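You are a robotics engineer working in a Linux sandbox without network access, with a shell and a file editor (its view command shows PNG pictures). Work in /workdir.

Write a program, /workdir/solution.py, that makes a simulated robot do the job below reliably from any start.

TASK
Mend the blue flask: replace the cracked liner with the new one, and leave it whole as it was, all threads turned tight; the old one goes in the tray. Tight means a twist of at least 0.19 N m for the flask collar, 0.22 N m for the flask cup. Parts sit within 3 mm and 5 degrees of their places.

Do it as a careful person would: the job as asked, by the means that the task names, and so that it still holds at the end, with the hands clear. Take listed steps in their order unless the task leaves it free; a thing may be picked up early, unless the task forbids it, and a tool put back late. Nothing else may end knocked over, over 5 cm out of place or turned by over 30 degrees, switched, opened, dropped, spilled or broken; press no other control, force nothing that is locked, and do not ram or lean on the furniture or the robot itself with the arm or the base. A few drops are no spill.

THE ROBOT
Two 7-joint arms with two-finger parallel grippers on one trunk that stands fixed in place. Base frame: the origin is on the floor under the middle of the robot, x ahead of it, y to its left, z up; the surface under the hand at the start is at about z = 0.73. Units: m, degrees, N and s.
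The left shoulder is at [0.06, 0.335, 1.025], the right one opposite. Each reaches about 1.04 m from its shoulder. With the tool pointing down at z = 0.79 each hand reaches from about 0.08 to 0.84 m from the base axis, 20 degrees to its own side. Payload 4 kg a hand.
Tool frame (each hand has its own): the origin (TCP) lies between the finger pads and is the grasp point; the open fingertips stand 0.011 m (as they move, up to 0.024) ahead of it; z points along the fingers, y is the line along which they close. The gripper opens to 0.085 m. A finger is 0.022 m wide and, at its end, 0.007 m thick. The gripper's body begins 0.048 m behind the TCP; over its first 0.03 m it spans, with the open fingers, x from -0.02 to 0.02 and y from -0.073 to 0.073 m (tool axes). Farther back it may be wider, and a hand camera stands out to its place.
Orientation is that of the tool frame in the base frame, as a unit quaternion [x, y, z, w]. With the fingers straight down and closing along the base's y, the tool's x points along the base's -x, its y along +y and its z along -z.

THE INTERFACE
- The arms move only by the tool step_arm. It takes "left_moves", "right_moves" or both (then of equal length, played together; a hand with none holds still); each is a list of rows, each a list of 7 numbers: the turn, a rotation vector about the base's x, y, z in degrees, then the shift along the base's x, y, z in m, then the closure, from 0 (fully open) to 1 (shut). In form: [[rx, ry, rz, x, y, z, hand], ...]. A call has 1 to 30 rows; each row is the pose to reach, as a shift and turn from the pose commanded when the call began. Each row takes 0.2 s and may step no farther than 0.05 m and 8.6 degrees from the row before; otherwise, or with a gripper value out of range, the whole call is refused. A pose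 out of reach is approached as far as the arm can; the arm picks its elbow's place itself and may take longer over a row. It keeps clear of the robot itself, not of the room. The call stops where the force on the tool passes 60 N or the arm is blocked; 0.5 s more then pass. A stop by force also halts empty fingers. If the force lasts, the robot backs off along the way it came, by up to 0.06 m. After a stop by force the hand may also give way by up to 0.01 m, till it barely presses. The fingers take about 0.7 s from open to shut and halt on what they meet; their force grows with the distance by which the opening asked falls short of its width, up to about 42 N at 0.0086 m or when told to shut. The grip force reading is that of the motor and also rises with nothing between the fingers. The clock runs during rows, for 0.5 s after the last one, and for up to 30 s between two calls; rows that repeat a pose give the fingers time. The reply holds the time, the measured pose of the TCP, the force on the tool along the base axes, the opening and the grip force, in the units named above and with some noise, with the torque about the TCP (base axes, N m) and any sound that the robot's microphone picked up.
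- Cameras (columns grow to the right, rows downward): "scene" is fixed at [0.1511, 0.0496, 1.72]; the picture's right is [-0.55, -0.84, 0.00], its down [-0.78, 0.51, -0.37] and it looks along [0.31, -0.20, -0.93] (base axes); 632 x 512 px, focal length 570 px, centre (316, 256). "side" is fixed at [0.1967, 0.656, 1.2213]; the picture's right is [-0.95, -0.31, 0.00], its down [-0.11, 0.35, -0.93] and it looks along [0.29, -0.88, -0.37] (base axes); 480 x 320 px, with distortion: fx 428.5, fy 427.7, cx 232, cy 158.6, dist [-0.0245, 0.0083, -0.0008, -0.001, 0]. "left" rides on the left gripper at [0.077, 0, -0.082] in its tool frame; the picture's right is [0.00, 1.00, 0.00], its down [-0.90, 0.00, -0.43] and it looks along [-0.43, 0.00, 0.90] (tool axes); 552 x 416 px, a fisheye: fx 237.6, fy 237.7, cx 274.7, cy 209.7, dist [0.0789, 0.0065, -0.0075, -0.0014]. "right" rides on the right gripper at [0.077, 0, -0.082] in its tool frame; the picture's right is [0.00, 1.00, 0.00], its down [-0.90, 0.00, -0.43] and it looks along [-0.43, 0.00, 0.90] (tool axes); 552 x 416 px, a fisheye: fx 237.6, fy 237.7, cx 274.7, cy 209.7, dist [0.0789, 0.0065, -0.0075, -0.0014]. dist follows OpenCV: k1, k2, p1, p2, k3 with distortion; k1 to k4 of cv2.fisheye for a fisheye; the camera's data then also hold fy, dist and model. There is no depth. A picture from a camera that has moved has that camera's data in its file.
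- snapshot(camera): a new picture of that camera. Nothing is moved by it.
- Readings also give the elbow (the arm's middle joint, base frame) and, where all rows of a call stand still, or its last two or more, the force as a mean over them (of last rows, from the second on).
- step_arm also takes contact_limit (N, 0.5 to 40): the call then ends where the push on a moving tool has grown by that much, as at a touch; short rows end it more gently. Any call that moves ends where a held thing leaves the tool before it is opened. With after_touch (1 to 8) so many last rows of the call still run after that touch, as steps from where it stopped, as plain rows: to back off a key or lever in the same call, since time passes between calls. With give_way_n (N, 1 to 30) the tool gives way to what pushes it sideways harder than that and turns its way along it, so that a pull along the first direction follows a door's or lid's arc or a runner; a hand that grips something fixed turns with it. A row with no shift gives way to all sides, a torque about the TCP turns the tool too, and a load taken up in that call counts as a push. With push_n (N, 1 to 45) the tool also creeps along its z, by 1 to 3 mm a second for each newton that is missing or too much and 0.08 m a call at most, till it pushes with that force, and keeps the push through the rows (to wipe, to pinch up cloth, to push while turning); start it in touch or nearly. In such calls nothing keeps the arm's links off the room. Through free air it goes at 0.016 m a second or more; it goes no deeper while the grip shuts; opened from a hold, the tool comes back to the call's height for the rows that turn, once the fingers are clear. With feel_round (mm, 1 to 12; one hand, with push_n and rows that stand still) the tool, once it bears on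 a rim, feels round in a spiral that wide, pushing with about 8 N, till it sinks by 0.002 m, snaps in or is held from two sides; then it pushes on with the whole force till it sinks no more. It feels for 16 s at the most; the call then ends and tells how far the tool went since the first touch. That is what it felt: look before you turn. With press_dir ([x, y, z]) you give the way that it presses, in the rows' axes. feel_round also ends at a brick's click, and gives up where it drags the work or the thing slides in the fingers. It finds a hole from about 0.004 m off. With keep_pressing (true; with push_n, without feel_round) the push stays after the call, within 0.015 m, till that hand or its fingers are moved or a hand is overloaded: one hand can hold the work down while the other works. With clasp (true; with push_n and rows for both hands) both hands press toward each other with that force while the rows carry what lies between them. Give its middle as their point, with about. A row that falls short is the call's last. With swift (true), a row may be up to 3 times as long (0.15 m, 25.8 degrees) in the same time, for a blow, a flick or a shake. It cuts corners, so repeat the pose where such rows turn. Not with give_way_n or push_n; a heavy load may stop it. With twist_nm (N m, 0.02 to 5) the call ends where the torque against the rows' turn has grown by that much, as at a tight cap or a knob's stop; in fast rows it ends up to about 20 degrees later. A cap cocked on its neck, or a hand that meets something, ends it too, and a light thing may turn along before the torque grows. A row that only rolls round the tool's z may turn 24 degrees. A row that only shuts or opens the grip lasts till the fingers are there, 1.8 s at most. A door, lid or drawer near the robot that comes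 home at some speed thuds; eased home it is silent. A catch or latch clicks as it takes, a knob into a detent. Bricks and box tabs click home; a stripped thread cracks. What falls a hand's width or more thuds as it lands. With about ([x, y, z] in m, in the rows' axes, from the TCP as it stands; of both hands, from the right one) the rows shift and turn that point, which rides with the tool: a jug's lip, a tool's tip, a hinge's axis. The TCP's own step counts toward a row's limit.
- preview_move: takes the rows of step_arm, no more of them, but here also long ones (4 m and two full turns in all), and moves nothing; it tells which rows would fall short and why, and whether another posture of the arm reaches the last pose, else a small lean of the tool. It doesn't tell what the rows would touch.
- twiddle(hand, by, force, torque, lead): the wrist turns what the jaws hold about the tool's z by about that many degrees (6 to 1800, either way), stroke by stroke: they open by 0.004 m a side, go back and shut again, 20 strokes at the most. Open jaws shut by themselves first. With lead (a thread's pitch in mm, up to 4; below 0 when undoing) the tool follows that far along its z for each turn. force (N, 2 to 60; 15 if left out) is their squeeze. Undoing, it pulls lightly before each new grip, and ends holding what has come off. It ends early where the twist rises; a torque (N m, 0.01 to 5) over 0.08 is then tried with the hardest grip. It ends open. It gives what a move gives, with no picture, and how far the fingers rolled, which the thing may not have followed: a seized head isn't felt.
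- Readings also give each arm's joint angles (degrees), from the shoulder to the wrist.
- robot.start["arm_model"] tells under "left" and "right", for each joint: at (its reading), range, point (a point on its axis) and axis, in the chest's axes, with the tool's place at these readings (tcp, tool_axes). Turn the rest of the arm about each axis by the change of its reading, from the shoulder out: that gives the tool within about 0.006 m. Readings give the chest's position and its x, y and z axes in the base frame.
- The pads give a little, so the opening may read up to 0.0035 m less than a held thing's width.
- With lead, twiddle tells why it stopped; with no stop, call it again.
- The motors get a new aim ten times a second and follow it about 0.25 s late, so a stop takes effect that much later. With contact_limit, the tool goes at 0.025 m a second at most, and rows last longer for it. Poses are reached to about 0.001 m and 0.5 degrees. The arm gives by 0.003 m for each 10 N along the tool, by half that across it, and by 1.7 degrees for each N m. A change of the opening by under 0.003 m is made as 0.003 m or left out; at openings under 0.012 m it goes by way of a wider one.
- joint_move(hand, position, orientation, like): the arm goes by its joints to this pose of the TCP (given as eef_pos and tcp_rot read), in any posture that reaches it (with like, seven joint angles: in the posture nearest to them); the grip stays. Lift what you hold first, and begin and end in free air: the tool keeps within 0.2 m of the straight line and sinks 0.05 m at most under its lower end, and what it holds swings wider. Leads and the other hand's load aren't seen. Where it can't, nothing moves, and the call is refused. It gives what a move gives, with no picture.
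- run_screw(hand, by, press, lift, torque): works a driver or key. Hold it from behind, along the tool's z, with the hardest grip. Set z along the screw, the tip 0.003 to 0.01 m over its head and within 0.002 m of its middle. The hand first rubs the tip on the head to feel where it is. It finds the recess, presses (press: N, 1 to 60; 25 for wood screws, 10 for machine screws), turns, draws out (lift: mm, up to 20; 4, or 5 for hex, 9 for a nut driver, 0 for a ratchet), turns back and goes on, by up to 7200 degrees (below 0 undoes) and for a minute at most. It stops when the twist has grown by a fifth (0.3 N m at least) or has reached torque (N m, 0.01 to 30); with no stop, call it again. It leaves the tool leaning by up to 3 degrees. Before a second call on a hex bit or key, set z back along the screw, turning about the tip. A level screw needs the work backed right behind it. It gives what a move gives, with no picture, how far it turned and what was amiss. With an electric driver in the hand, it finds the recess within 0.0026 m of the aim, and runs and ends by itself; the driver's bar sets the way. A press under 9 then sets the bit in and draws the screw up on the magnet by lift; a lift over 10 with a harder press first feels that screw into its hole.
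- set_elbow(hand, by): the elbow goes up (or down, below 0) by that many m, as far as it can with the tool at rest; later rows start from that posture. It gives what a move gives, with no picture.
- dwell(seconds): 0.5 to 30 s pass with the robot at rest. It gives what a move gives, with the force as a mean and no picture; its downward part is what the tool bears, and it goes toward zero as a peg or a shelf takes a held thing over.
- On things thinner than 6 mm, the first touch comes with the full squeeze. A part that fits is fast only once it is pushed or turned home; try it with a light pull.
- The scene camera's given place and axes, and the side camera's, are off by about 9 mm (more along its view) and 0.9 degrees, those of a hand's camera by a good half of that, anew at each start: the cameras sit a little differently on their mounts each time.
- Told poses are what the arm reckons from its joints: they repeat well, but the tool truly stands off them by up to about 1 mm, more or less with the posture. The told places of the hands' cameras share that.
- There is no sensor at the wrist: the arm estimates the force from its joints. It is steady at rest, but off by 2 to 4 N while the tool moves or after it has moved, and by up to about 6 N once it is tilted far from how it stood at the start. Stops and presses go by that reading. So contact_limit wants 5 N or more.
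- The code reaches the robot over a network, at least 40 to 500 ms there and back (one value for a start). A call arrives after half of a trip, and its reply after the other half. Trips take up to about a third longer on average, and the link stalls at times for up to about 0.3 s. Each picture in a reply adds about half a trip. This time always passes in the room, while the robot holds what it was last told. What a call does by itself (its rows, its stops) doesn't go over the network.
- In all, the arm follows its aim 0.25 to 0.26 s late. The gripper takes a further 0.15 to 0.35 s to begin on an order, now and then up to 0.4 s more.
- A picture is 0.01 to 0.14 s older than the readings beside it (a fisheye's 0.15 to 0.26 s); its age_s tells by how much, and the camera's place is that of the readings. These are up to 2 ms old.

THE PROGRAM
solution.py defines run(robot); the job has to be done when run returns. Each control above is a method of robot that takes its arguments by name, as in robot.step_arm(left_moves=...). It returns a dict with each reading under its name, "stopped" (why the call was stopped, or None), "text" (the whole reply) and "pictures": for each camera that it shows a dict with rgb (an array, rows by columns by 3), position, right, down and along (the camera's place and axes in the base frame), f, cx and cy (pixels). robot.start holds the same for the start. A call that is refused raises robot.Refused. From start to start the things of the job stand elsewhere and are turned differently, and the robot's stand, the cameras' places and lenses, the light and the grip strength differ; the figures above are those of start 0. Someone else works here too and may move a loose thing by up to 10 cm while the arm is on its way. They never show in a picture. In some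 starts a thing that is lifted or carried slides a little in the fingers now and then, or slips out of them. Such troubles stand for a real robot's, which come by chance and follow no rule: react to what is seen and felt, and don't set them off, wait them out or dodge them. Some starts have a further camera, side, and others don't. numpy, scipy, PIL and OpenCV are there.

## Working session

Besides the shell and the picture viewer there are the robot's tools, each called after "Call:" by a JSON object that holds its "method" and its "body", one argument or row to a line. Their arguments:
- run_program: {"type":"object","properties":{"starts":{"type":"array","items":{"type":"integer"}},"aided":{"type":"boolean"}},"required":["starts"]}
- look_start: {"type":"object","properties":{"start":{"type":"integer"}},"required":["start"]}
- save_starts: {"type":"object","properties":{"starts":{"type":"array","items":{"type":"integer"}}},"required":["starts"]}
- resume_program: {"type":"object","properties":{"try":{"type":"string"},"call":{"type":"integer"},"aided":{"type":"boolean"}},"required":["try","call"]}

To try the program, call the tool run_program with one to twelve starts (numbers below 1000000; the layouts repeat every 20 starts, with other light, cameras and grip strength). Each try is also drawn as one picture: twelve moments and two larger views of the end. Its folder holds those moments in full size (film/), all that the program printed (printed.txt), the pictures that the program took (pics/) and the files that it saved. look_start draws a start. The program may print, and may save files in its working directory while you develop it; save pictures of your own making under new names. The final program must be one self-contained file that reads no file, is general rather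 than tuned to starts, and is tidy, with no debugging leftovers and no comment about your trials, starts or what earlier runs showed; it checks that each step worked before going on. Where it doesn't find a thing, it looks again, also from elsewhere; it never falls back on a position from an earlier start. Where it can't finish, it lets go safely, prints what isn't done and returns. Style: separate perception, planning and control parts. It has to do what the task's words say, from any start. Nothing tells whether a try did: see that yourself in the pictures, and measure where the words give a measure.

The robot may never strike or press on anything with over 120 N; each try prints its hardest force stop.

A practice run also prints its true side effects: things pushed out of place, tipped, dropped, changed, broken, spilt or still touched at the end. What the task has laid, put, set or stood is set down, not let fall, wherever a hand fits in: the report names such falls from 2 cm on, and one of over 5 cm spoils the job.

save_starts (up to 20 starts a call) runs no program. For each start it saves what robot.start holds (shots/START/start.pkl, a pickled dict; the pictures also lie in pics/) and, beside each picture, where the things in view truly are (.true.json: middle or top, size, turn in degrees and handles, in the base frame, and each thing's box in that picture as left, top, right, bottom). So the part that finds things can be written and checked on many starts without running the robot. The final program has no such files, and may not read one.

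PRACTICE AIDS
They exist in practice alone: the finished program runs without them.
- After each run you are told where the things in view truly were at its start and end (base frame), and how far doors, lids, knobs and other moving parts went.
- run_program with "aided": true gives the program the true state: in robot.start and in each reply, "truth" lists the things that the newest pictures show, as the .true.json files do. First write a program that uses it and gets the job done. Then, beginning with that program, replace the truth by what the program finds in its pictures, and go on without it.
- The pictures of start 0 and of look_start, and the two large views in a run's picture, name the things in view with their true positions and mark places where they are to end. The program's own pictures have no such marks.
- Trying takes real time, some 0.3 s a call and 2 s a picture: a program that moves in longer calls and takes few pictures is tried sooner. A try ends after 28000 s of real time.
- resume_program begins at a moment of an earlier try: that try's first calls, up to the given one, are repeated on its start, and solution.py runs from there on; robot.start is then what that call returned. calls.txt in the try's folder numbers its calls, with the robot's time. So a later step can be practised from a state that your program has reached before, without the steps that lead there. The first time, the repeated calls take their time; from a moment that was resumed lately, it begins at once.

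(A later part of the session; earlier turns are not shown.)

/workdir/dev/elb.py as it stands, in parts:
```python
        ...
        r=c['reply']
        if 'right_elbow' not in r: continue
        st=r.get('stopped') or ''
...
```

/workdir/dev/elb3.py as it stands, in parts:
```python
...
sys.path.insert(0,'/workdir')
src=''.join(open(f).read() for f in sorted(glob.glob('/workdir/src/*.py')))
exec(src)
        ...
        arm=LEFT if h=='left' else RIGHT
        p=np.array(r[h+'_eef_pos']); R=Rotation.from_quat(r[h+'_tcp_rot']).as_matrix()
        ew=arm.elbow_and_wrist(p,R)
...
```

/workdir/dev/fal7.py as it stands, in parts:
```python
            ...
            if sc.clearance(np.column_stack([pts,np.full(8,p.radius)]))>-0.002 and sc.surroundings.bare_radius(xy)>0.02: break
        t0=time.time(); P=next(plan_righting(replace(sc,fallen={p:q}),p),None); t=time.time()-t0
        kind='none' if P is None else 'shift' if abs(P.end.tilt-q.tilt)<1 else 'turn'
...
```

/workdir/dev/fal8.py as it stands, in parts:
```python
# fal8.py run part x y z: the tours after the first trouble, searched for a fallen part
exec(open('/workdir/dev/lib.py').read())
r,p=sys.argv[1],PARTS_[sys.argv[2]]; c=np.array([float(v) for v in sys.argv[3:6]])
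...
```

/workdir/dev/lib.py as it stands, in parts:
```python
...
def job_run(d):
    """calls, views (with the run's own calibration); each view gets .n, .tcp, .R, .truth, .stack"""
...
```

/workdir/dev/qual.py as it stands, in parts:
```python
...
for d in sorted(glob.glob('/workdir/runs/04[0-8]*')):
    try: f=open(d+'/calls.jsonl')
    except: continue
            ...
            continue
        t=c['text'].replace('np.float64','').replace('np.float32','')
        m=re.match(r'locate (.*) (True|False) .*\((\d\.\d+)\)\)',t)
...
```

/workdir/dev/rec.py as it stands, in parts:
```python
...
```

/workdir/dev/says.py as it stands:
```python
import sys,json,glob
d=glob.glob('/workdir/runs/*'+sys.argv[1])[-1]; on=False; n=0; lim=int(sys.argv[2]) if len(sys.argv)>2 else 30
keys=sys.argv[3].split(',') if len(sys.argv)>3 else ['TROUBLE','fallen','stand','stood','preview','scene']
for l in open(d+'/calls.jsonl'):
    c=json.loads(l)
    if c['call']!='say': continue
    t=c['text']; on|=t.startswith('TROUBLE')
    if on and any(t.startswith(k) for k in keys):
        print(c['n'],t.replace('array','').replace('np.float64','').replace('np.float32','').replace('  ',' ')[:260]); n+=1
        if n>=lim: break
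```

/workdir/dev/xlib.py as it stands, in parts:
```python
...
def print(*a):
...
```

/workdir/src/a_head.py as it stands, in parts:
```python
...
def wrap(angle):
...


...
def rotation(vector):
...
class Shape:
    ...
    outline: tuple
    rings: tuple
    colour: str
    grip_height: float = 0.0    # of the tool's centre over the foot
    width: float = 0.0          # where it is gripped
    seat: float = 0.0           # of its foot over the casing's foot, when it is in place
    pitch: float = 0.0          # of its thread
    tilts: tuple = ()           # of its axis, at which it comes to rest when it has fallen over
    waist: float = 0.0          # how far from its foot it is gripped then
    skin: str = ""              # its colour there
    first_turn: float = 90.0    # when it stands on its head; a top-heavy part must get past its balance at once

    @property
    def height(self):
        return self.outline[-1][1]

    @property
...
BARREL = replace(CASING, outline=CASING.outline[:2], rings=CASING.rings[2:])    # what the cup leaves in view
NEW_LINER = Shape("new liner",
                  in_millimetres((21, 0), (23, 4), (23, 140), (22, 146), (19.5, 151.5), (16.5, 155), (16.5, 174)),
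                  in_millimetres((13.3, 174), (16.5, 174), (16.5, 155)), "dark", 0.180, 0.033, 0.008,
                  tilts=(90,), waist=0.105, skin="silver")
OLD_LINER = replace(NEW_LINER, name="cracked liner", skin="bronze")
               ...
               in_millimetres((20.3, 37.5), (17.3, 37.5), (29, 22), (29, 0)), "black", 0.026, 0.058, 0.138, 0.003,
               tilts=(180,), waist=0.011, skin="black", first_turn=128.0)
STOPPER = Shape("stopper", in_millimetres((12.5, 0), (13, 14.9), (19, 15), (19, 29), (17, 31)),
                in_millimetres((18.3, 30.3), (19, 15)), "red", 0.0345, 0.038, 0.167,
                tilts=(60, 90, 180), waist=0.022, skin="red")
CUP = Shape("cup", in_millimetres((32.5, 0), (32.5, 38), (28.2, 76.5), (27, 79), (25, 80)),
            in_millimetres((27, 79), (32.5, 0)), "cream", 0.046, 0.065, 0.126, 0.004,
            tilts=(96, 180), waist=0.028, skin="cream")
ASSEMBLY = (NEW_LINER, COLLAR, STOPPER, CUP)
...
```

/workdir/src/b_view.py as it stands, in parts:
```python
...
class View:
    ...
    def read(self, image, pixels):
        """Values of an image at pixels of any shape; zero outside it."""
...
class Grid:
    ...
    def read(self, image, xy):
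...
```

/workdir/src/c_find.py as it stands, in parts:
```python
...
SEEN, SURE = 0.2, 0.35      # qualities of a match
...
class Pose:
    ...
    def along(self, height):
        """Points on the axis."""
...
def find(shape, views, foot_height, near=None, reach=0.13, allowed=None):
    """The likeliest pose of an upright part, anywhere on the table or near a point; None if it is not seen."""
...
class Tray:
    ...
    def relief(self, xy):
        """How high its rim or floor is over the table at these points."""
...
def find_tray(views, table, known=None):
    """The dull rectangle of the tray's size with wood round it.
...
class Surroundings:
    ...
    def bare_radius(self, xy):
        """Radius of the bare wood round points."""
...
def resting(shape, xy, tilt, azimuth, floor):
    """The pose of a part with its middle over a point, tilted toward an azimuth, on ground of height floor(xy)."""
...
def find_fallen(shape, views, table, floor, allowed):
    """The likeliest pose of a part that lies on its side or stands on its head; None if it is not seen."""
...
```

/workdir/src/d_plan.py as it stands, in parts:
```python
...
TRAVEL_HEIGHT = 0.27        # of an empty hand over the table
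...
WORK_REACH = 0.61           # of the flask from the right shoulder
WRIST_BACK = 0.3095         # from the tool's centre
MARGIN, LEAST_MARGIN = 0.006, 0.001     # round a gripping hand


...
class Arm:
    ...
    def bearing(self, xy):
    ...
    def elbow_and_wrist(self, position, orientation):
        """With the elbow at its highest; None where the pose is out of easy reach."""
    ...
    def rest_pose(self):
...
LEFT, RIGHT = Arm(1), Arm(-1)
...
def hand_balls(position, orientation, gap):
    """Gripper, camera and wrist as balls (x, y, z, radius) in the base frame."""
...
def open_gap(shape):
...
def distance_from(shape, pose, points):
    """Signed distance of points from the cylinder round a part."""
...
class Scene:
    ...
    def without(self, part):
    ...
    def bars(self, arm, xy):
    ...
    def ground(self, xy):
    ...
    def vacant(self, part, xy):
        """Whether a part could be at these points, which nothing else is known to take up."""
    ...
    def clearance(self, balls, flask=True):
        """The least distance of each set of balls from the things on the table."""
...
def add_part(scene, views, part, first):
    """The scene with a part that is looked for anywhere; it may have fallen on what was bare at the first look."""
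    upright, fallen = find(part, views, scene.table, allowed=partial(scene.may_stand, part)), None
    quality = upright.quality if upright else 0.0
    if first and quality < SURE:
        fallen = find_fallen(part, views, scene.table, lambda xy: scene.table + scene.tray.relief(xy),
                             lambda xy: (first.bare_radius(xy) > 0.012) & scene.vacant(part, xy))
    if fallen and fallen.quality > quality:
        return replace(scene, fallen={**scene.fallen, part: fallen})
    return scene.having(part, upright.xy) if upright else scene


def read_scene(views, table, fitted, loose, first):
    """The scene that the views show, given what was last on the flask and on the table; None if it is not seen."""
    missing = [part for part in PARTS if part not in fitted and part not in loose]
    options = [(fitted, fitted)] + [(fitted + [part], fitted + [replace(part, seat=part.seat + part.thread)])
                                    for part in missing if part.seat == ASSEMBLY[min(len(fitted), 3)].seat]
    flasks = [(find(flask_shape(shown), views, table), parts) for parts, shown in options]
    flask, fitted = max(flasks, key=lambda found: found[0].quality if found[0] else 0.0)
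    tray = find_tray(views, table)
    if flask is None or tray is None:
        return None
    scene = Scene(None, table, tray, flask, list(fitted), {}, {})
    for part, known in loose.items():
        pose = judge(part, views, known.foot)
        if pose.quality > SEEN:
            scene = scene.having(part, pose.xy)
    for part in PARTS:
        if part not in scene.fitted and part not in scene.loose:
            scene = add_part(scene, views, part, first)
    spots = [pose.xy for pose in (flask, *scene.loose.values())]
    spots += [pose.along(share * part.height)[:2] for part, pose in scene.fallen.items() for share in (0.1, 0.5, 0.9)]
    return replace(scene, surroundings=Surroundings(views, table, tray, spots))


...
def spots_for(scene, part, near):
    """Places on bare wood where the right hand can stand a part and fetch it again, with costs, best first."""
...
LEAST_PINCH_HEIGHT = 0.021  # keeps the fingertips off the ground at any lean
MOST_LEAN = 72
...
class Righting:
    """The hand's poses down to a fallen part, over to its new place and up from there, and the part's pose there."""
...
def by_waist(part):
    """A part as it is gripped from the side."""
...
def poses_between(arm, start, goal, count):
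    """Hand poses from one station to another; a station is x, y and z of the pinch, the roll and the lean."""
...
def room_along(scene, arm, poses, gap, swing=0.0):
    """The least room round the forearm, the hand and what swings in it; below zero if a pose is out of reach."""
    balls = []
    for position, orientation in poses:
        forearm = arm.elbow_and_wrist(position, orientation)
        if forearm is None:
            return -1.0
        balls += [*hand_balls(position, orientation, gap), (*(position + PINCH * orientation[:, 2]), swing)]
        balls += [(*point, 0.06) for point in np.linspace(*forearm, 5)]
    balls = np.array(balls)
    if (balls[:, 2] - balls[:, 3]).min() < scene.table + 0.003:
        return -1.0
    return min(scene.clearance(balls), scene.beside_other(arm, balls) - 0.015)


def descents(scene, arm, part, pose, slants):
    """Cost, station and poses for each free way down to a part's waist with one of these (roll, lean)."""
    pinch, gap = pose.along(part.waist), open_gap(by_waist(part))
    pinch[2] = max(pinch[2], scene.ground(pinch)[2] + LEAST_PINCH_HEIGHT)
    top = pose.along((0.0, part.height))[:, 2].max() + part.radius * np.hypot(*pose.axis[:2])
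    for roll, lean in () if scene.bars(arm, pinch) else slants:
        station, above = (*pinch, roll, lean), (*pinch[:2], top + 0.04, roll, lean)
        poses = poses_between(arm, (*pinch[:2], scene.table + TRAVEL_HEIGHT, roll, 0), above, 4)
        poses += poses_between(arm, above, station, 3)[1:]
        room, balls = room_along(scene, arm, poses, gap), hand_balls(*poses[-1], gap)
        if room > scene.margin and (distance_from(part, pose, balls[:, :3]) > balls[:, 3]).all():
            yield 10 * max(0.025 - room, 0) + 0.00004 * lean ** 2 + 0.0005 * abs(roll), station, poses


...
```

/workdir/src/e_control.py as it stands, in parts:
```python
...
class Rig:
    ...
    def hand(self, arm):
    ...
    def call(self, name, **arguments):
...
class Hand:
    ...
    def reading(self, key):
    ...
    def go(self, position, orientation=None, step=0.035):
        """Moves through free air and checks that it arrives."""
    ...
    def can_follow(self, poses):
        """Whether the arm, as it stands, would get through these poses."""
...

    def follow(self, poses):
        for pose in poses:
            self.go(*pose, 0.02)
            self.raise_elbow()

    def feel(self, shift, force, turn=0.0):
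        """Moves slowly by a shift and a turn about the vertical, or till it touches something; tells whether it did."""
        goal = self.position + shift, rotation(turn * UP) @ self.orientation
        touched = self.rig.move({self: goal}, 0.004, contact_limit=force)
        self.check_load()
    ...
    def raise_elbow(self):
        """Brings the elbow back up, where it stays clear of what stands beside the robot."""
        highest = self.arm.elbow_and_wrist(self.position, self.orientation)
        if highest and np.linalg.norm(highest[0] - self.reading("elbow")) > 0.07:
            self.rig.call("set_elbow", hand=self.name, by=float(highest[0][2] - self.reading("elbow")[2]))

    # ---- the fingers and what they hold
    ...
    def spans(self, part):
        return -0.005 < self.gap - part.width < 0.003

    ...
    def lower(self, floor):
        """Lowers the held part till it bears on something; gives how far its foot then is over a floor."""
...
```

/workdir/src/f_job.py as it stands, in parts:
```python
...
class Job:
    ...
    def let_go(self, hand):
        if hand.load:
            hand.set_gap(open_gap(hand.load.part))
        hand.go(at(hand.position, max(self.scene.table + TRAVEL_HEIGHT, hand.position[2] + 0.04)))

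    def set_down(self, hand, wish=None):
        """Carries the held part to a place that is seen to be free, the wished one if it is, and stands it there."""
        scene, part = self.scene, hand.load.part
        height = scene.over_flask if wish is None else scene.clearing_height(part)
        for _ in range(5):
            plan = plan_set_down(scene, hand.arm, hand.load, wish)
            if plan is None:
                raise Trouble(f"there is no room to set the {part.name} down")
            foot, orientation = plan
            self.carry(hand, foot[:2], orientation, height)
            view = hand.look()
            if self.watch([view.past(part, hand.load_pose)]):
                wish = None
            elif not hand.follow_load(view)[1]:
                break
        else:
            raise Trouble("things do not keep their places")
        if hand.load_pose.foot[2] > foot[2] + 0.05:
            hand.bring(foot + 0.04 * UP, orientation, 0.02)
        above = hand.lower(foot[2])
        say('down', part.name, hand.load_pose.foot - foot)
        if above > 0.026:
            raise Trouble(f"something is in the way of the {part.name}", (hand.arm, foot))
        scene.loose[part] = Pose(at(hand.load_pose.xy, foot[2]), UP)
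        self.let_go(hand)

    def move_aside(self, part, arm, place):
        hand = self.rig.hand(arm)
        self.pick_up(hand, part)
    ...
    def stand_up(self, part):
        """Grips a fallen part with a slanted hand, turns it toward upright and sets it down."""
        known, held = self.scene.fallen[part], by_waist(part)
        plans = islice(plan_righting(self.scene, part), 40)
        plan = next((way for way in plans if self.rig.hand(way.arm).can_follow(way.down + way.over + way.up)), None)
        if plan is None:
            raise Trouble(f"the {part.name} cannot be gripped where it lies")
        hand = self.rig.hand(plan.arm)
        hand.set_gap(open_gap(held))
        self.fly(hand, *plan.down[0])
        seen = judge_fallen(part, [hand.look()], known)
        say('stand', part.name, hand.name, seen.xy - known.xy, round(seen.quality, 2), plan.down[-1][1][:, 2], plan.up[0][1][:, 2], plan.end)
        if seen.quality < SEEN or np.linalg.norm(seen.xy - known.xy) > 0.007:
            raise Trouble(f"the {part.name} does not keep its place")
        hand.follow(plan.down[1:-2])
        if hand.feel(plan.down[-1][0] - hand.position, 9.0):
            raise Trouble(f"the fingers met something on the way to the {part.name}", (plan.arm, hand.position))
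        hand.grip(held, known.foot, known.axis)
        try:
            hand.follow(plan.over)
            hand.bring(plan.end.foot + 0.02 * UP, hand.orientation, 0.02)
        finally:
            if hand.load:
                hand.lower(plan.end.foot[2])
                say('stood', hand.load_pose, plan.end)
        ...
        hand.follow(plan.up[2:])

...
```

```bash
cd /workdir && cat > dev/fal9.py <<'E'
exec(open('/workdir/dev/lib.py').read())
say=lambda *a:None
import ast
def tours(run):
    L,V=job_run(run); V=[v for v in V if 'tour' in v.stack]
    for c in L:
        if c['call']=='say' and c['text'].startswith('scene '):
            t=c['text'].replace('array','')
            d=re.findall(r'\{.*?\}',t); vs=[v for v in V if v.n<=c['n']][-10:]
            yield c['n'],vs,ast.literal_eval(d[0]),ast.literal_eval(d[1])
for run in sys.argv[1:]:
    seen=set()
    for n,V,loose,fallen in tours(run):
        table=V[0].table; tray=find_tray(V,table)
        things=[(k,np.array(v),'up') for k,v in loose.items()]+[(k,(np.array(f)+PARTS_.get(k,OLD_LINER).height/2*np.array(a))[:2],'FALLEN %d'%np.degrees(np.arccos(a[2]))) for k,(f,a) in fallen.items()]
        for k,xy,kind in things:
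            key=(k,kind,tuple((xy/0.03).round()))
            if key in seen or (kind=='up' and k=='new liner' and n>30): continue
            seen.add(key); p=PARTS_.get(k,OLD_LINER)
            near=lambda q:np.linalg.norm(q-xy,axis=-1)<0.03+p.height/2
            u=find(p,V,table,xy,0.03+p.height/2); f=find_fallen(p,V,table,lambda q:table+tray.relief(q),near)
            print(run[-4:],n,k,kind,'| upright',u and round(u.quality,2),'fallen',f and (round(f.quality,2),round(f.tilt)),flush=True)
E
timeout 570 python dev/fal9.py 048_start4217 048_start4202 048_start4214 048_start4204 048_start4206 048_start4209 047_start4100 047_start4102 2>&1 | sed 's/np.float64//g' | sort -k3,4 -s
```

```text
4202 187 collar FALLEN 180 | upright 0.2 fallen ((0.46), 180)
4202 232 collar FALLEN 180 | upright None fallen ((0.47), 180)
4209 155 collar FALLEN 180 | upright None fallen ((0.46), 180)
4209 203 collar FALLEN 180 | upright None fallen ((0.46), 180)
4209 299 collar FALLEN 180 | upright None fallen ((0.46), 180)
4100 145 collar up | upright 0.48 fallen ((0.26), 180)
4102 193 collar up | upright 0.43 fallen None
4217 473 cracked liner up | upright 0.31 fallen None
4214 493 cracked liner up | upright 0.34 fallen None
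4102 193 cracked liner FALLEN 90 | upright None fallen ((0.32), 77)
4214 123 cup FALLEN 95 | upright None fallen ((0.46), 96)
4214 162 cup FALLEN 180 | upright 0.28 fallen ((0.38), 180)
4214 209 cup FALLEN 95 | upright None fallen ((0.47), 96)
4217 177 cup up | upright 0.53 fallen ((0.23), 180)
4217 598 cup up | upright 0.5 fallen ((0.22), 180)
4217 673 cup up | upright 0.51 fallen ((0.22), 180)
4202 187 cup up | upright 0.52 fallen ((0.24), 180)
4214 259 cup up | upright 0.49 fallen ((0.27), 180)
4209 155 cup up | upright 0.53 fallen ((0.24), 180)
4100 145 cup up | upright 0.54 fallen ((0.26), 180)
4102 193 cup up | upright 0.52 fallen ((0.24), 180)
4217 18 new liner up | upright 0.37 fallen None
4202 18 new liner up | upright 0.33 fallen None
4214 18 new liner up | upright 0.28 fallen None
4204 18 new liner up | upright 0.31 fallen None
4206 18 new liner up | upright 0.36 fallen None
4206 64 new liner FALLEN 90 | upright None fallen ((0.29), 90)
4209 18 new liner up | upright 0.37 fallen None
4100 18 new liner up | upright 0.39 fallen None
4102 18 new liner up | upright 0.35 fallen None
4217 177 stopper FALLEN 90 | upright None fallen ((0.34), 90)
4217 222 stopper FALLEN 90 | upright 0.33 fallen ((0.36), 90)
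4217 271 stopper up | upright 0.36 fallen ((0.37), 60)
4202 187 stopper up | upright 0.53 fallen ((0.35), 60)
4214 493 stopper up | upright 0.56 fallen ((0.39), 60)
4209 155 stopper up | upright 0.54 fallen ((0.33), 60)
4100 145 stopper up | upright 0.55 fallen ((0.32), 60)
4102 193 stopper up | upright 0.55 fallen ((0.34), 60)
```

```bash
cd /workdir && cat dev/fal8.py; ls tmp/scene_* ; python dev/says.py 048_start4208 4 scene | cut -c1-300
```

```text
# fal8.py run part x y z: the tours after the first trouble, searched for a fallen part
exec(open('/workdir/dev/lib.py').read())
r,p=sys.argv[1],PARTS_[sys.argv[2]]; c=np.array([float(v) for v in sys.argv[3:6]])
L,V=job_run(r); V=[v for v in V if 'tour' in v.stack][:20]; del L
_s=say; say=lambda *a:None
S0=read_scene(V[:10],V[0].table,[OLD_LINER,COLLAR,STOPPER,CUP],{},None); V=V[10:20]
S0.tray=find_tray(V,S0.table); say=_s
f=find_fallen(p,V,S0.table,lambda xy:S0.table+S0.tray.relief(xy),lambda xy:S0.surroundings.bare_radius(xy)>0.012)
ims=[]
for v in V:
    u=v.project(c).round().astype(int); h=70
    im=draw(v,p,f) if f else v.picture['rgb']
    im=np.pad(im,((200,200),(200,200),(0,0)))
    ims.append(cv2.resize(im[u[1]+200-h:u[1]+200+h,u[0]+200-h:u[0]+200+h],(240,240),interpolation=cv2.INTER_CUBIC))
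g=Grid(0.002); m=colour_from_above(V,g,S0.table+0.023,p.skin)[::-1,::-1]
save(np.vstack([tile(ims,5),np.pad(np.dstack([m*255]*3),((0,0),(0,1200-m.shape[1]),(0,0)))]),'c.png')
tmp/scene_045_start4000.pkl
tmp/scene_045_start4001.pkl
tmp/scene_045_start4005.pkl
tmp/scene_045_start4007.pkl
tmp/scene_045_start4010.pkl
tmp/scene_045_start4012.pkl
tmp/scene_045_start4015.pkl
52 scene ['cracked liner', 'collar', 'stopper', 'cup'] [0.3594 0.0123] {} {'new liner': (([0.4155, 0.1448, 0.7534]), ([-0., -1., 0.]))}
70 scene ['cracked liner', 'collar', 'stopper', 'cup'] [0.3594 0.0124] {} {'new liner': (([0.415 , 0.1445, 0.7534]), ([-0., -1., 0.]))}
88 scene ['cracked liner', 'collar', 'stopper', 'cup'] [0.3594 0.0123] {} {'new liner': (([0.4155, 0.1453, 0.7534]), ([-0., -1., 0.]))}
106 scene ['cracked liner', 'collar', 'stopper', 'cup'] [0.3594 0.0123] {} {'new liner': (([0.414 , 0.1448, 0.7534]), ([-0., -1., 0.]))}
```

View /workdir/runs/048_start4208/film.png

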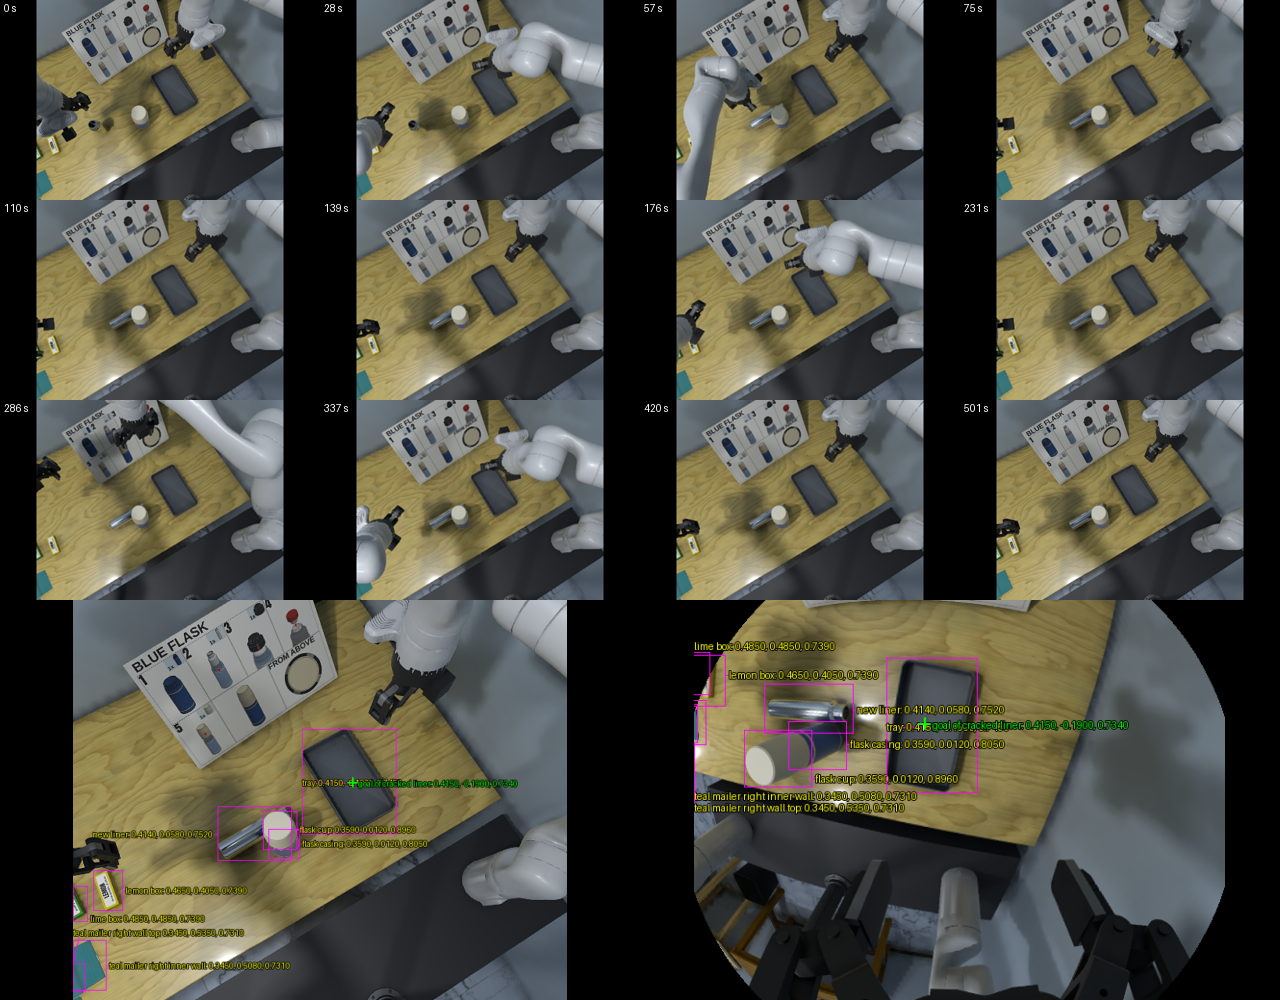

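```bash
cd /workdir && cat > dev/elb4.py <<'E'
import json,glob,numpy as np,sys
exec(''.join(open(f).read() for f in sorted(glob.glob('/workdir/src/*.py'))))
np.set_printoptions(precision=3,suppress=True,linewidth=200)
k=0
for d in sorted(glob.glob('/workdir/runs/04[78]*')):
    prev=None
    for l in open(d+'/calls.jsonl'):
        c=json.loads(l)
        if c['call']=='say' or 'right_elbow' not in c['reply']: continue
        r=c['reply']
        if c['call']=='set_elbow' and k<24:
            h=c['args']['hand']; arm=LEFT if h=='left' else RIGHT
            p=np.array(r[h+'_eef_pos']); R=Rotation.from_quat(r[h+'_tcp_rot']).as_matrix(); ew=arm.elbow_and_wrist(p,R)
            print(d[-4:],c['n'],h[0],round(c['args']['by'],3),np.array(prev[h+'_elbow'])-ew[0],'->',np.array(r[h+'_elbow'])-ew[0],round(r['time_s']-prev['time_s'],1),c['stack'][-3],r['text'][:70].replace('\n',' ')); k+=1
        prev=r
E
timeout 500 python dev/elb4.py | cut -c1-200
```

```text
4100 56 r 0.028 [-0.034  0.094 -0.028] -> [-0.02   0.046 -0.006] 1.8 carry time_s: 116.5 left_eef_pos: [0.5931, -0.0494, 0.8149] left_tcp_rot: [-
4100 77 r 0.031 [-0.037  0.102 -0.032] -> [-0.022  0.048 -0.005] 1.7 carry time_s: 150.4 left_eef_pos: [0.5932, -0.0493, 0.8149] left_tcp_rot: [-
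4100 185 r 0.017 [-0.029  0.074 -0.017] -> [-0.021  0.047 -0.006] 1.4 fly time_s: 378.5 left_eef_pos: [0.593, -0.0493, 0.8141] left_tcp_rot: [-0
4100 271 r 0.021 [ 0.047 -0.067 -0.021] -> [ 0.025 -0.04  -0.006] 1.5 fly time_s: 533.6 left_eef_pos: [0.5928, -0.0491, 0.8143] left_tcp_rot: [-
4100 305 r 0.018 [ 0.061 -0.081 -0.019] -> [ 0.036 -0.052 -0.006] 1.5 carry time_s: 593.2 left_eef_pos: [0.5928, -0.0492, 0.8143] left_tcp_rot: [-
4100 348 r 0.019 [ 0.047 -0.065 -0.02 ] -> [ 0.022 -0.037 -0.005] 1.5 fly time_s: 666.6 left_eef_pos: [0.5931, -0.0492, 0.8142] left_tcp_rot: [-
4101 56 r 0.009 [-0.062  0.041 -0.009] -> [-0.051  0.032 -0.005] 1.3 carry time_s: 137.1 left_eef_pos: [0.3116, 0.1419, 0.8151] left_tcp_rot: [0.
4101 63 r 0.007 [-0.059  0.046 -0.007] -> [-0.047  0.036 -0.004] 1.3 fly time_s: 152.3 left_eef_pos: [0.3116, 0.1419, 0.8151] left_tcp_rot: [0.
4101 78 r 0.034 [-0.103  0.076 -0.035] -> [-0.05   0.031 -0.005] 2.0 carry time_s: 178.2 left_eef_pos: [0.3116, 0.1419, 0.8151] left_tcp_rot: [0.
4101 136 r 0.04 [-0.095  0.085 -0.04 ] -> [-0.048  0.032 -0.005] 2.2 carry time_s: 312.8 left_eef_pos: [0.3116, 0.1419, 0.8151] left_tcp_rot: [0.
4102 82 r 0.026 [-0.061  0.085 -0.025] -> [-0.036  0.044 -0.005] 1.5 carry time_s: 143.6 left_eef_pos: [0.4794, 0.0587, 0.815] left_tcp_rot: [0.5
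4102 89 r 0.012 [-0.055  0.073 -0.012] -> [-0.04   0.05  -0.005] 1.4 fly time_s: 157.7 left_eef_pos: [0.4795, 0.0587, 0.815] left_tcp_rot: [0.5
4102 104 r 0.023 [-0.06   0.082 -0.023] -> [-0.04   0.049 -0.006] 1.4 carry time_s: 179.7 left_eef_pos: [0.4794, 0.0587, 0.815] left_tcp_rot: [0.5
4102 148 r 0.029 [-0.105  0.096 -0.029] -> [-0.054  0.042 -0.006] 1.7 fly time_s: 277.1 left_eef_pos: [0.4795, 0.0587, 0.815] left_tcp_rot: [0.5
4102 163 r 0.028 [-0.051  0.081 -0.027] -> [-0.031  0.039 -0.005] 1.7 carry time_s: 300.2 left_eef_pos: [0.4795, 0.0587, 0.815] left_tcp_rot: [0.5
4103 56 r 0.034 [-0.054  0.126 -0.034] -> [-0.026  0.049 -0.004] 1.9 carry time_s: 115.5 left_eef_pos: [0.4677, -0.0753, 0.8151] left_tcp_rot: [0
4103 111 r 0.012 [-0.04   0.079 -0.012] -> [-0.026  0.048 -0.004] 1.3 carry time_s: 231.4 left_eef_pos: [0.4679, -0.0765, 0.8158] left_tcp_rot: [-
4103 150 r 0.016 [-0.045  0.088 -0.016] -> [-0.026  0.047 -0.004] 1.5 carry time_s: 317.4 left_eef_pos: [0.4679, -0.0765, 0.8158] left_tcp_rot: [-
4103 171 r 0.049 [-0.048  0.148 -0.049] -> [-0.027  0.053 -0.006] 2.2 carry time_s: 351.6 left_eef_pos: [0.4679, -0.0764, 0.8158] left_tcp_rot: [-
4103 186 r 0.011 [-0.038  0.073 -0.011] -> [-0.028  0.05  -0.004] 1.2 fly time_s: 377.0 left_eef_pos: [0.4679, -0.0764, 0.8158] left_tcp_rot: [-
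4103 271 r 0.011 [ 0.046 -0.061 -0.011] -> [ 0.03  -0.043 -0.005] 1.3 fly time_s: 525.3 left_eef_pos: [0.4676, -0.0766, 0.8157] left_tcp_rot: [-
4103 282 r 0.06 [ 0.159 -0.091 -0.06 ] -> [ 0.045 -0.034 -0.004] 2.3 carry time_s: 545.3 left_eef_pos: [0.4676, -0.0767, 0.8157] left_tcp_rot: [-
4105 65 r 0.033 [-0.073  0.089 -0.033] -> [-0.043  0.043 -0.006] 1.8 carry time_s: 130.2 left_eef_pos: [0.4401, 0.1013, 0.8171] left_tcp_rot: [0.
4105 107 r 0.01 [-0.048  0.064 -0.011] -> [-0.032  0.043 -0.004] 1.4 follow time_s: 223.5 left_eef_pos: [0.4001, 0.3003, 1.1001] left_tcp_rot: [0.
```

```bash
cd /workdir && cp -r src tmp/src_v9b && python - <<'E'
import re
def sub(f,a,b,n=1):
    s=open(f).read(); assert s.count(a)>=1,(f,a); assert n==0 or s.count(a)==n,(f,a,s.count(a)); open(f,'w').write(s.replace(a,b))
H='src/a_head.py'
sub(H,'    waist: float = 0.0          # how far from its foot it is gripped then','    waists: tuple = ()          # how far from its foot it can be gripped then')
sub(H,'waist=0.105','waists=(0.105, 0.045)'); sub(H,'waist=0.011','waists=(0.011,)'); sub(H,'waist=0.022','waists=(0.022,)'); sub(H,'waist=0.028','waists=(0.028,)')
P='src/d_plan.py'
s=open(P).read()
i=s.index('def descents('); 
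s=s[:i]+'''def descents(scene, arm, part, pose, waist, slants):
    """Cost, station and poses for each free way down to a part's waist with one of these (roll, lean)."""
    pinch, gap = pose.along(waist), open_gap(by_waist(part))
    pinch[2] = max(pinch[2], scene.ground(pinch)[2] + LEAST_PINCH_HEIGHT)
    top = pose.along((0.0, part.height))[:, 2].max() + part.radius * np.hypot(*pose.axis[:2])
    for roll, lean in () if scene.bars(arm, pinch) else slants:
        station, above = (*pinch, roll, lean), (*pinch[:2], top + 0.04, roll, lean)
        poses = poses_between(arm, (*pinch[:2], scene.table + TRAVEL_HEIGHT, roll, 0), above, 4)
        poses += poses_between(arm, above, station, 3)[1:]
        room, balls = room_along(scene, arm, poses, gap), hand_balls(*poses[-1], gap)
        if room > scene.margin and (distance_from(part, pose, balls[:, :3]) > balls[:, 3]).all():
            yield 10 * max(0.025 - room, 0) + 0.00004 * lean ** 2 + 0.0005 * abs(roll), station, poses


def swing_over(scene, arm, part, waist, start, goal):
    """The lowest free way on which a held part is turned and brought from one station to another; None if none."""
    swing = np.hypot(max(waist, part.height - waist), part.radius)
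    for z in scene.table + swing + np.array([0.02, 0.1, 0.22]):
        poses = poses_between(arm, (*start[:2], z, *start[3:]), (*goal[:2], z, *goal[3:]), 8)
        if room_along(scene, arm, poses, 2 * part.radius, swing) > 0.012:
            return poses
    return None


def lies_free(scene, part, pose):
    """Whether there is room on bare wood for a part at a pose that is not upright."""
    points = pose.along(np.linspace(0, part.height, 8))
    return (scene.clearance(np.column_stack([points, np.full(8, part.radius)])) > 0.015
            and scene.surroundings.bare_radius(points[:, :2]).min() > 0.04)


def plan_turning(scene, part, waist, turn):
    """Ways to take a fallen part to a free place, turned toward upright by an angle; the better ones first."""
    pose, scene, picks, places = scene.fallen[part], scene.without(part), [], []
    azimuth = np.degrees(np.arctan2(pose.axis[1], pose.axis[0]))
    for arm, way in product((RIGHT, LEFT), (1, -1)):    # way is 1 with the camera on the side of the part's top
        rolls = [wrap(azimuth + 90 - 90 * way - arm.bearing(pose.xy))] if pose.tilt < 150 else range(-120, 121, 30)
        slants = [(roll, lean) for roll, lean in product(rolls, range(-MOST_LEAN, MOST_LEAN + 1, 8))
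                  if abs(roll) < 130 and abs(lean + way * turn) <= MOST_LEAN]
        picks += [(cost + 0.00004 * (start[4] + way * turn) ** 2, arm, way, start, down)
                  for cost, start, down in descents(scene, arm, part, pose, waist, slants)]
    for _, xy in islice(spots_for(scene, part, pose.along(waist)[:2]), 100 if picks else 0):
        if all(np.linalg.norm(xy - place) > 0.05 for place in places):
            places.append(xy)
    for (_, arm, way, start, down), xy in product(sorted(picks, key=lambda pick: pick[0])[:12], places):
        ends = []
        for roll in range(-120, 121, 30):
            end = resting(part, xy, pose.tilt - turn, arm.bearing(xy) + roll + 90 - 90 * way, lambda _: scene.table)
            ends += [(*found, end) for found in descents(scene, arm, part, end, waist, [(roll, start[4] + way * turn)])]
        for _, goal, up, end in sorted(ends, key=lambda found: found[0])[:3]:
            over = swing_over(scene, arm, part, waist, start, goal)
            if over and (end.tilt < 1 or lies_free(scene, part, end)):
                yield Righting(arm, down, over, up[::-1], end)


def plan_righting(scene, part, in_reach):
    """A way to turn a fallen part upright, or off its head, or else to lay it where that can be done; None if none.

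    in_reach(arm, poses) tells whether an arm can go through poses.
    """
    tilt = scene.fallen[part].tilt
    turn = tilt if tilt < 150 else part.first_turn

    def workable(ways, count):
        return (way for way in islice(ways, count) if in_reach(way.arm, way.down + way.over + way.up))

    def prepares(shift):
        after = replace(scene, fallen={**scene.fallen, part: shift.end})
        return any(workable(plan_turning(after, part, part.waists[0], turn), 4))

    for margin, waist in product((MARGIN, LEAST_MARGIN), part.waists):
        near = replace(scene, margin=margin)
        shifts = filter(prepares, islice(plan_turning(near, part, waist, 0.0), 60))
        way = next(chain(workable(plan_turning(near, part, waist, turn), 20), workable(shifts, 10)), None)
        if way:
            return way
    return None
'''
open(P,'w').write(s)
sub(P,'''        if forearm is None:
            return -1.0''','''        if forearm is None or arm.side * forearm[0][1] > ELBOW_OUT - 0.05:
            return -1.0''')
sub(P,'''MARGIN, LEAST_MARGIN''','''ELBOW_OUT = 0.37            # how far to its side an elbow may swing; a wall can stand close beside the robot
MARGIN, LEAST_MARGIN''' ,0) if False else None
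sub(P,'''WRIST_BACK = 0.3095         # from the tool's centre
''','''WRIST_BACK = 0.3095         # from the tool's centre
ELBOW_OUT = 0.37            # how far to its side an elbow may swing, as a wall can stand beside the robot
''')
sub(P,'''    upright, fallen = find(part, views, scene.table, allowed=partial(scene.may_stand, part)), None
    quality = upright.quality if upright else 0.0
    if first and quality < SURE:
        fallen = find_fallen(part, views, scene.table, lambda xy: scene.table + scene.tray.relief(xy),
                             lambda xy: (first.bare_radius(xy) > 0.012) & scene.vacant(part, xy))
    if fallen and fallen.quality > quality:
''','''    upright = find(part, views, scene.table, allowed=partial(scene.may_stand, part))
    fallen = first and find_fallen(part, views, scene.table, lambda xy: scene.table + scene.tray.relief(xy),
                                   lambda xy: (first.bare_radius(xy) > 0.012) & scene.vacant(part, xy))
    if fallen and (upright is None or fallen.quality > 0.85 * upright.quality):
''')
sub(P,'''    tray = find_tray(views, table)
    if flask is None or tray is None:
''','''    if flask is None and first and fitted:
        return read_scene(views, table, fitted[:-1], loose, first)
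    tray = find_tray(views, table)
    if flask is None or tray is None:
''') if False else None
C='src/e_control.py'
sub(C,'''    def follow(self, poses):
        for pose in poses:
            self.go(*pose, 0.02)
            self.raise_elbow()
''','''    def follow(self, poses):
        """Goes through slanted poses in short stages, as the elbow tends to swing out on the way."""
        for position, orientation in poses:
            turn = Rotation.from_matrix(self.orientation @ orientation.T).as_rotvec(degrees=True)
            shift = self.position - position
            for rest in np.linspace(1, 0, int(np.linalg.norm(turn) / 8) + 2)[1:]:
                self.go(position + rest * shift, rotation(rest * turn) @ orientation, 0.02)
                self.raise_elbow()
''')
sub(C,'''        highest = self.arm.elbow_and_wrist(self.position, self.orientation)
        if highest and np.linalg.norm(highest[0] - self.reading("elbow")) > 0.07:
            self.rig.call("set_elbow", hand=self.name, by=float(highest[0][2] - self.reading("elbow")[2]))
''','''        highest, elbow = self.arm.elbow_and_wrist(self.position, self.orientation), self.reading("elbow")
        if highest and np.linalg.norm(highest[0] - elbow) > (0.07 if self.arm.side * elbow[1] < ELBOW_OUT else 0.055):
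            self.rig.call("set_elbow", hand=self.name, by=float(highest[0][2] - elbow[2]))
''')
sub(C,'return -0.005 < self.gap','return -0.004 < self.gap')
J='src/f_job.py'
sub(J,'''        plans = islice(plan_righting(self.scene, part), 40)
        plan = next((way for way in plans if self.rig.hand(way.arm).can_follow(way.down + way.over + way.up)), None)
''','''        plan = plan_righting(self.scene, part, lambda arm, poses: self.rig.hand(arm).can_follow(poses))
''')
sub(J,'''            if hand.load:
                hand.lower(plan.end.foot[2])
''','''            if hand.load:
                hand.raise_elbow()
                hand.lower(plan.end.foot[2])
''')
E
grep -n "waist" src/*.py | grep -v "^src/d_plan.py:[56]" ; sed -i 's/P=next(plan_righting(replace(sc,fallen={p:q}),p),None)/P=plan_righting(replace(sc,fallen={p:q}),p,lambda a,b:True)/' dev/fal7.py; timeout 560 python dev/fal7.py | tail -40
```

```text
src/a_head.py:63:    waists: tuple = ()          # how far from its foot it can be gripped then
src/a_head.py:100:                  tilts=(90,), waists=(0.105, 0.045), skin="silver")
src/a_head.py:104:               tilts=(180,), waists=(0.011,), skin="black", first_turn=128.0)
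src/a_head.py:107:                tilts=(60, 90, 180), waists=(0.022,), skin="red")
src/a_head.py:110:            tilts=(96, 180), waists=(0.028,), skin="cream")
src/f_job.py:227:        known, held = self.scene.fallen[part], by_waist(part)
4001 collar [0.38 0.06] 180 room -1 1.0s
4001 collar [0.25 0.31] 180 room 22 0.2s
4001 stopper [0.59 0.05] 90 room 1 0.1s
4001 cup [0.38 0.14] 180 room 3 1.1s
4001 cracked liner [0.47 0.26] 90 room 84 2.7s
4001 stopper [0.46 0.33] 90 room 28 0.0s
4001 cup [0.25 0.35] 96 room 7 0.0s
4001 new liner [ 0.25 -0.21] 90 room 55 0.1s
4001 new liner [0.37 0.17] 90 room 0 0.1s
4001 collar [ 0.39 -0.04] 180 room 1 0.9s
4001 cracked liner [0.41 0.26] 90 room 78 1.5s
4005 new liner [0.26 0.27] 90 room 116 0.1s
4005 stopper [0.41 0.35] 180 room 30 0.3s
4005 stopper [0.33 0.21] 180 room 106 0.6s
4005 new liner [0.45 0.17] 90 room 2 1.0s
4005 new liner [0.33 0.33] 90 room 53 0.0s
4005 cracked liner [0.4  0.32] 90 room 22 0.0s
4007 new liner [0.47 0.08] 90 room 3 0.2s
4007 stopper [ 0.48 -0.05] 90 room 14 0.1s
4010 stopper [ 0.24 -0.14] 90 room 112 0.0s
4010 stopper [ 0.51 -0.06] 60 room 4 0.1s
4010 cup [ 0.38 -0.06] 96 room 1 0.1s
4010 collar [0.65 0.06] 180 room 7 0.3s
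4010 stopper [0.43 0.11] 60 room 12 0.1s
4010 cup [ 0.36 -0.13] 96 room 3 0.1s
4012 new liner [0.27 0.19] 90 room 16 0.1s
4012 stopper [0.25 0.2 ] 60 room 76 0.1s
4012 new liner [0.35 0.23] 90 room 16 0.1s
4012 collar [0.34 0.26] 180 room 38 0.3s
4012 cracked liner [ 0.21 -0.15] 90 room 43 0.1s
4012 stopper [0.24 0.2 ] 60 room 81 0.1s
4012 new liner [0.34 0.21] 90 room 5 0.1s
4012 cracked liner [0.3  0.14] 90 room 0 0.2s
4012 cup [0.33 0.05] 96 room 9 0.1s
4012 stopper [0.55 0.03] 90 room 7 0.1s
4012 stopper [0.34 0.22] 180 room 19 0.7s
4012 cracked liner [0.37 0.31] 90 room -2 0.1s
4012 cracked liner [0.27 0.21] 90 room 6 0.2s
4012 cup [0.23 0.35] 96 room 121 0.0s
[(('collar', 'none'), 6), (('collar', 'shift'), 11), (('collar', 'turn'), 16), (('cracked liner', 'none'), 7), (('cracked liner', 'shift'), 7), (('cracked liner', 'turn'), 9), (('cup', 'none'), 8), (('cup', 'shift'), 10), (('cup', 'turn'), 17), (('new liner', 'none'), 9), (('new liner', 'shift'), 5), (('new liner', 'turn'), 10), (('stopper', 'none'), 13), (('stopper', 'shift'), 4), (('stopper', 'turn'), 18)] 2.7416181564331055
```

```bash
cd /workdir && python - <<'E'
def sub(f,a,b,n=1):
    s=open(f).read(); assert s.count(a)==n,(f,a,s.count(a)); open(f,'w').write(s.replace(a,b))
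P='src/d_plan.py'; C='src/e_control.py'
sub(P,'ELBOW_OUT = 0.37            # how far to its side an elbow may swing, as a wall can stand beside the robot','ELBOW_LIMIT = -0.37         # in y, as a wall can stand close to the right of the table')
sub(P,'arm.side * forearm[0][1] > ELBOW_OUT - 0.05','forearm[0][1] < ELBOW_LIMIT + 0.05')
sub(C,'(0.07 if self.arm.side * elbow[1] < ELBOW_OUT else 0.055)','(0.07 if elbow[1] > ELBOW_LIMIT else 0.055)')
E
timeout 280 python dev/fal7.py | tail -32; sed -i 's/ELBOW_LIMIT = -0.37/ELBOW_LIMIT = -0.97/' src/d_plan.py;  timeout 280 python dev/fal7.py | tail -1; sed -i 's/ELBOW_LIMIT = -0.97/ELBOW_LIMIT = -0.37/' src/d_plan.py
```

```text
4000 collar [0.83 0.17] 180 room 142 0.3s
4000 stopper [0.67 0.02] 180 room 14 0.3s
4000 cup [0.69 0.09] 180 room 62 0.3s
4001 collar [0.38 0.06] 180 room -1 1.1s
4001 stopper [0.59 0.05] 90 room 1 0.1s
4001 cup [0.38 0.14] 180 room 3 1.3s
4001 cracked liner [0.47 0.26] 90 room 84 3.1s
4001 cup [0.25 0.35] 96 room 7 1.5s
4001 new liner [ 0.25 -0.21] 90 room 55 0.1s
4001 new liner [0.37 0.17] 90 room 0 2.3s
4001 collar [ 0.39 -0.04] 180 room 1 1.1s
4001 cracked liner [0.41 0.26] 90 room 78 3.1s
4007 new liner [0.47 0.08] 90 room 3 0.2s
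4007 stopper [ 0.48 -0.05] 90 room 14 0.1s
4010 stopper [ 0.24 -0.14] 90 room 112 0.0s
4010 stopper [ 0.51 -0.06] 60 room 4 0.1s
4010 cup [ 0.38 -0.06] 96 room 1 0.1s
4010 collar [0.65 0.06] 180 room 7 0.3s
4010 stopper [0.43 0.11] 60 room 12 0.1s
4010 cup [ 0.36 -0.13] 96 room 3 0.1s
4012 stopper [0.25 0.2 ] 60 room 76 0.1s
4012 cracked liner [ 0.21 -0.15] 90 room 43 0.1s
4012 cracked liner [0.3  0.14] 90 room 0 0.7s
4012 cup [0.33 0.05] 96 room 9 0.1s
4012 stopper [0.55 0.03] 90 room 7 0.1s
[(('collar', 'none'), 4), (('collar', 'shift'), 6), (('collar', 'turn'), 23), (('cracked liner', 'none'), 4), (('cracked liner', 'shift'), 8), (('cracked liner', 'turn'), 11), (('cup', 'none'), 6), (('cup', 'shift'), 10), (('cup', 'turn'), 19), (('new liner', 'none'), 3), (('new liner', 'shift'), 10), (('new liner', 'turn'), 11), (('stopper', 'none'), 8), (('stopper', 'shift'), 3), (('stopper', 'turn'), 24)] 3.1485068798065186
[(('collar', 'none'), 4), (('collar', 'shift'), 6), (('collar', 'turn'), 23), (('cracked liner', 'none'), 3), (('cracked liner', 'shift'), 8), (('cracked liner', 'turn'), 12), (('cup', 'none'), 6), (('cup', 'shift'), 10), (('cup', 'turn'), 19), (('new liner', 'none'), 2), (('new liner', 'shift'), 11), (('new liner', 'turn'), 11), (('stopper', 'none'), 7), (('stopper', 'shift'), 3), (('stopper', 'turn'), 25)] 3.408881664276123
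```

```bash
cd /workdir && python - <<'E'
def sub(f,a,b,n=1):
    s=open(f).read(); assert s.count(a)==n,(f,a,s.count(a)); open(f,'w').write(s.replace(a,b))
sub('src/f_job.py','''                    self.let_go(hand)
                    hand.go(*hand.arm.rest_pose())
''','''                    self.let_go(hand)
                    hand.follow([(hand.position, hand.arm.down(hand.position, hand.roll))])
                    hand.go(*hand.arm.rest_pose())
''')
E
dev/mk.sh dev/x_tip2.py
```

```text
(no output)
```

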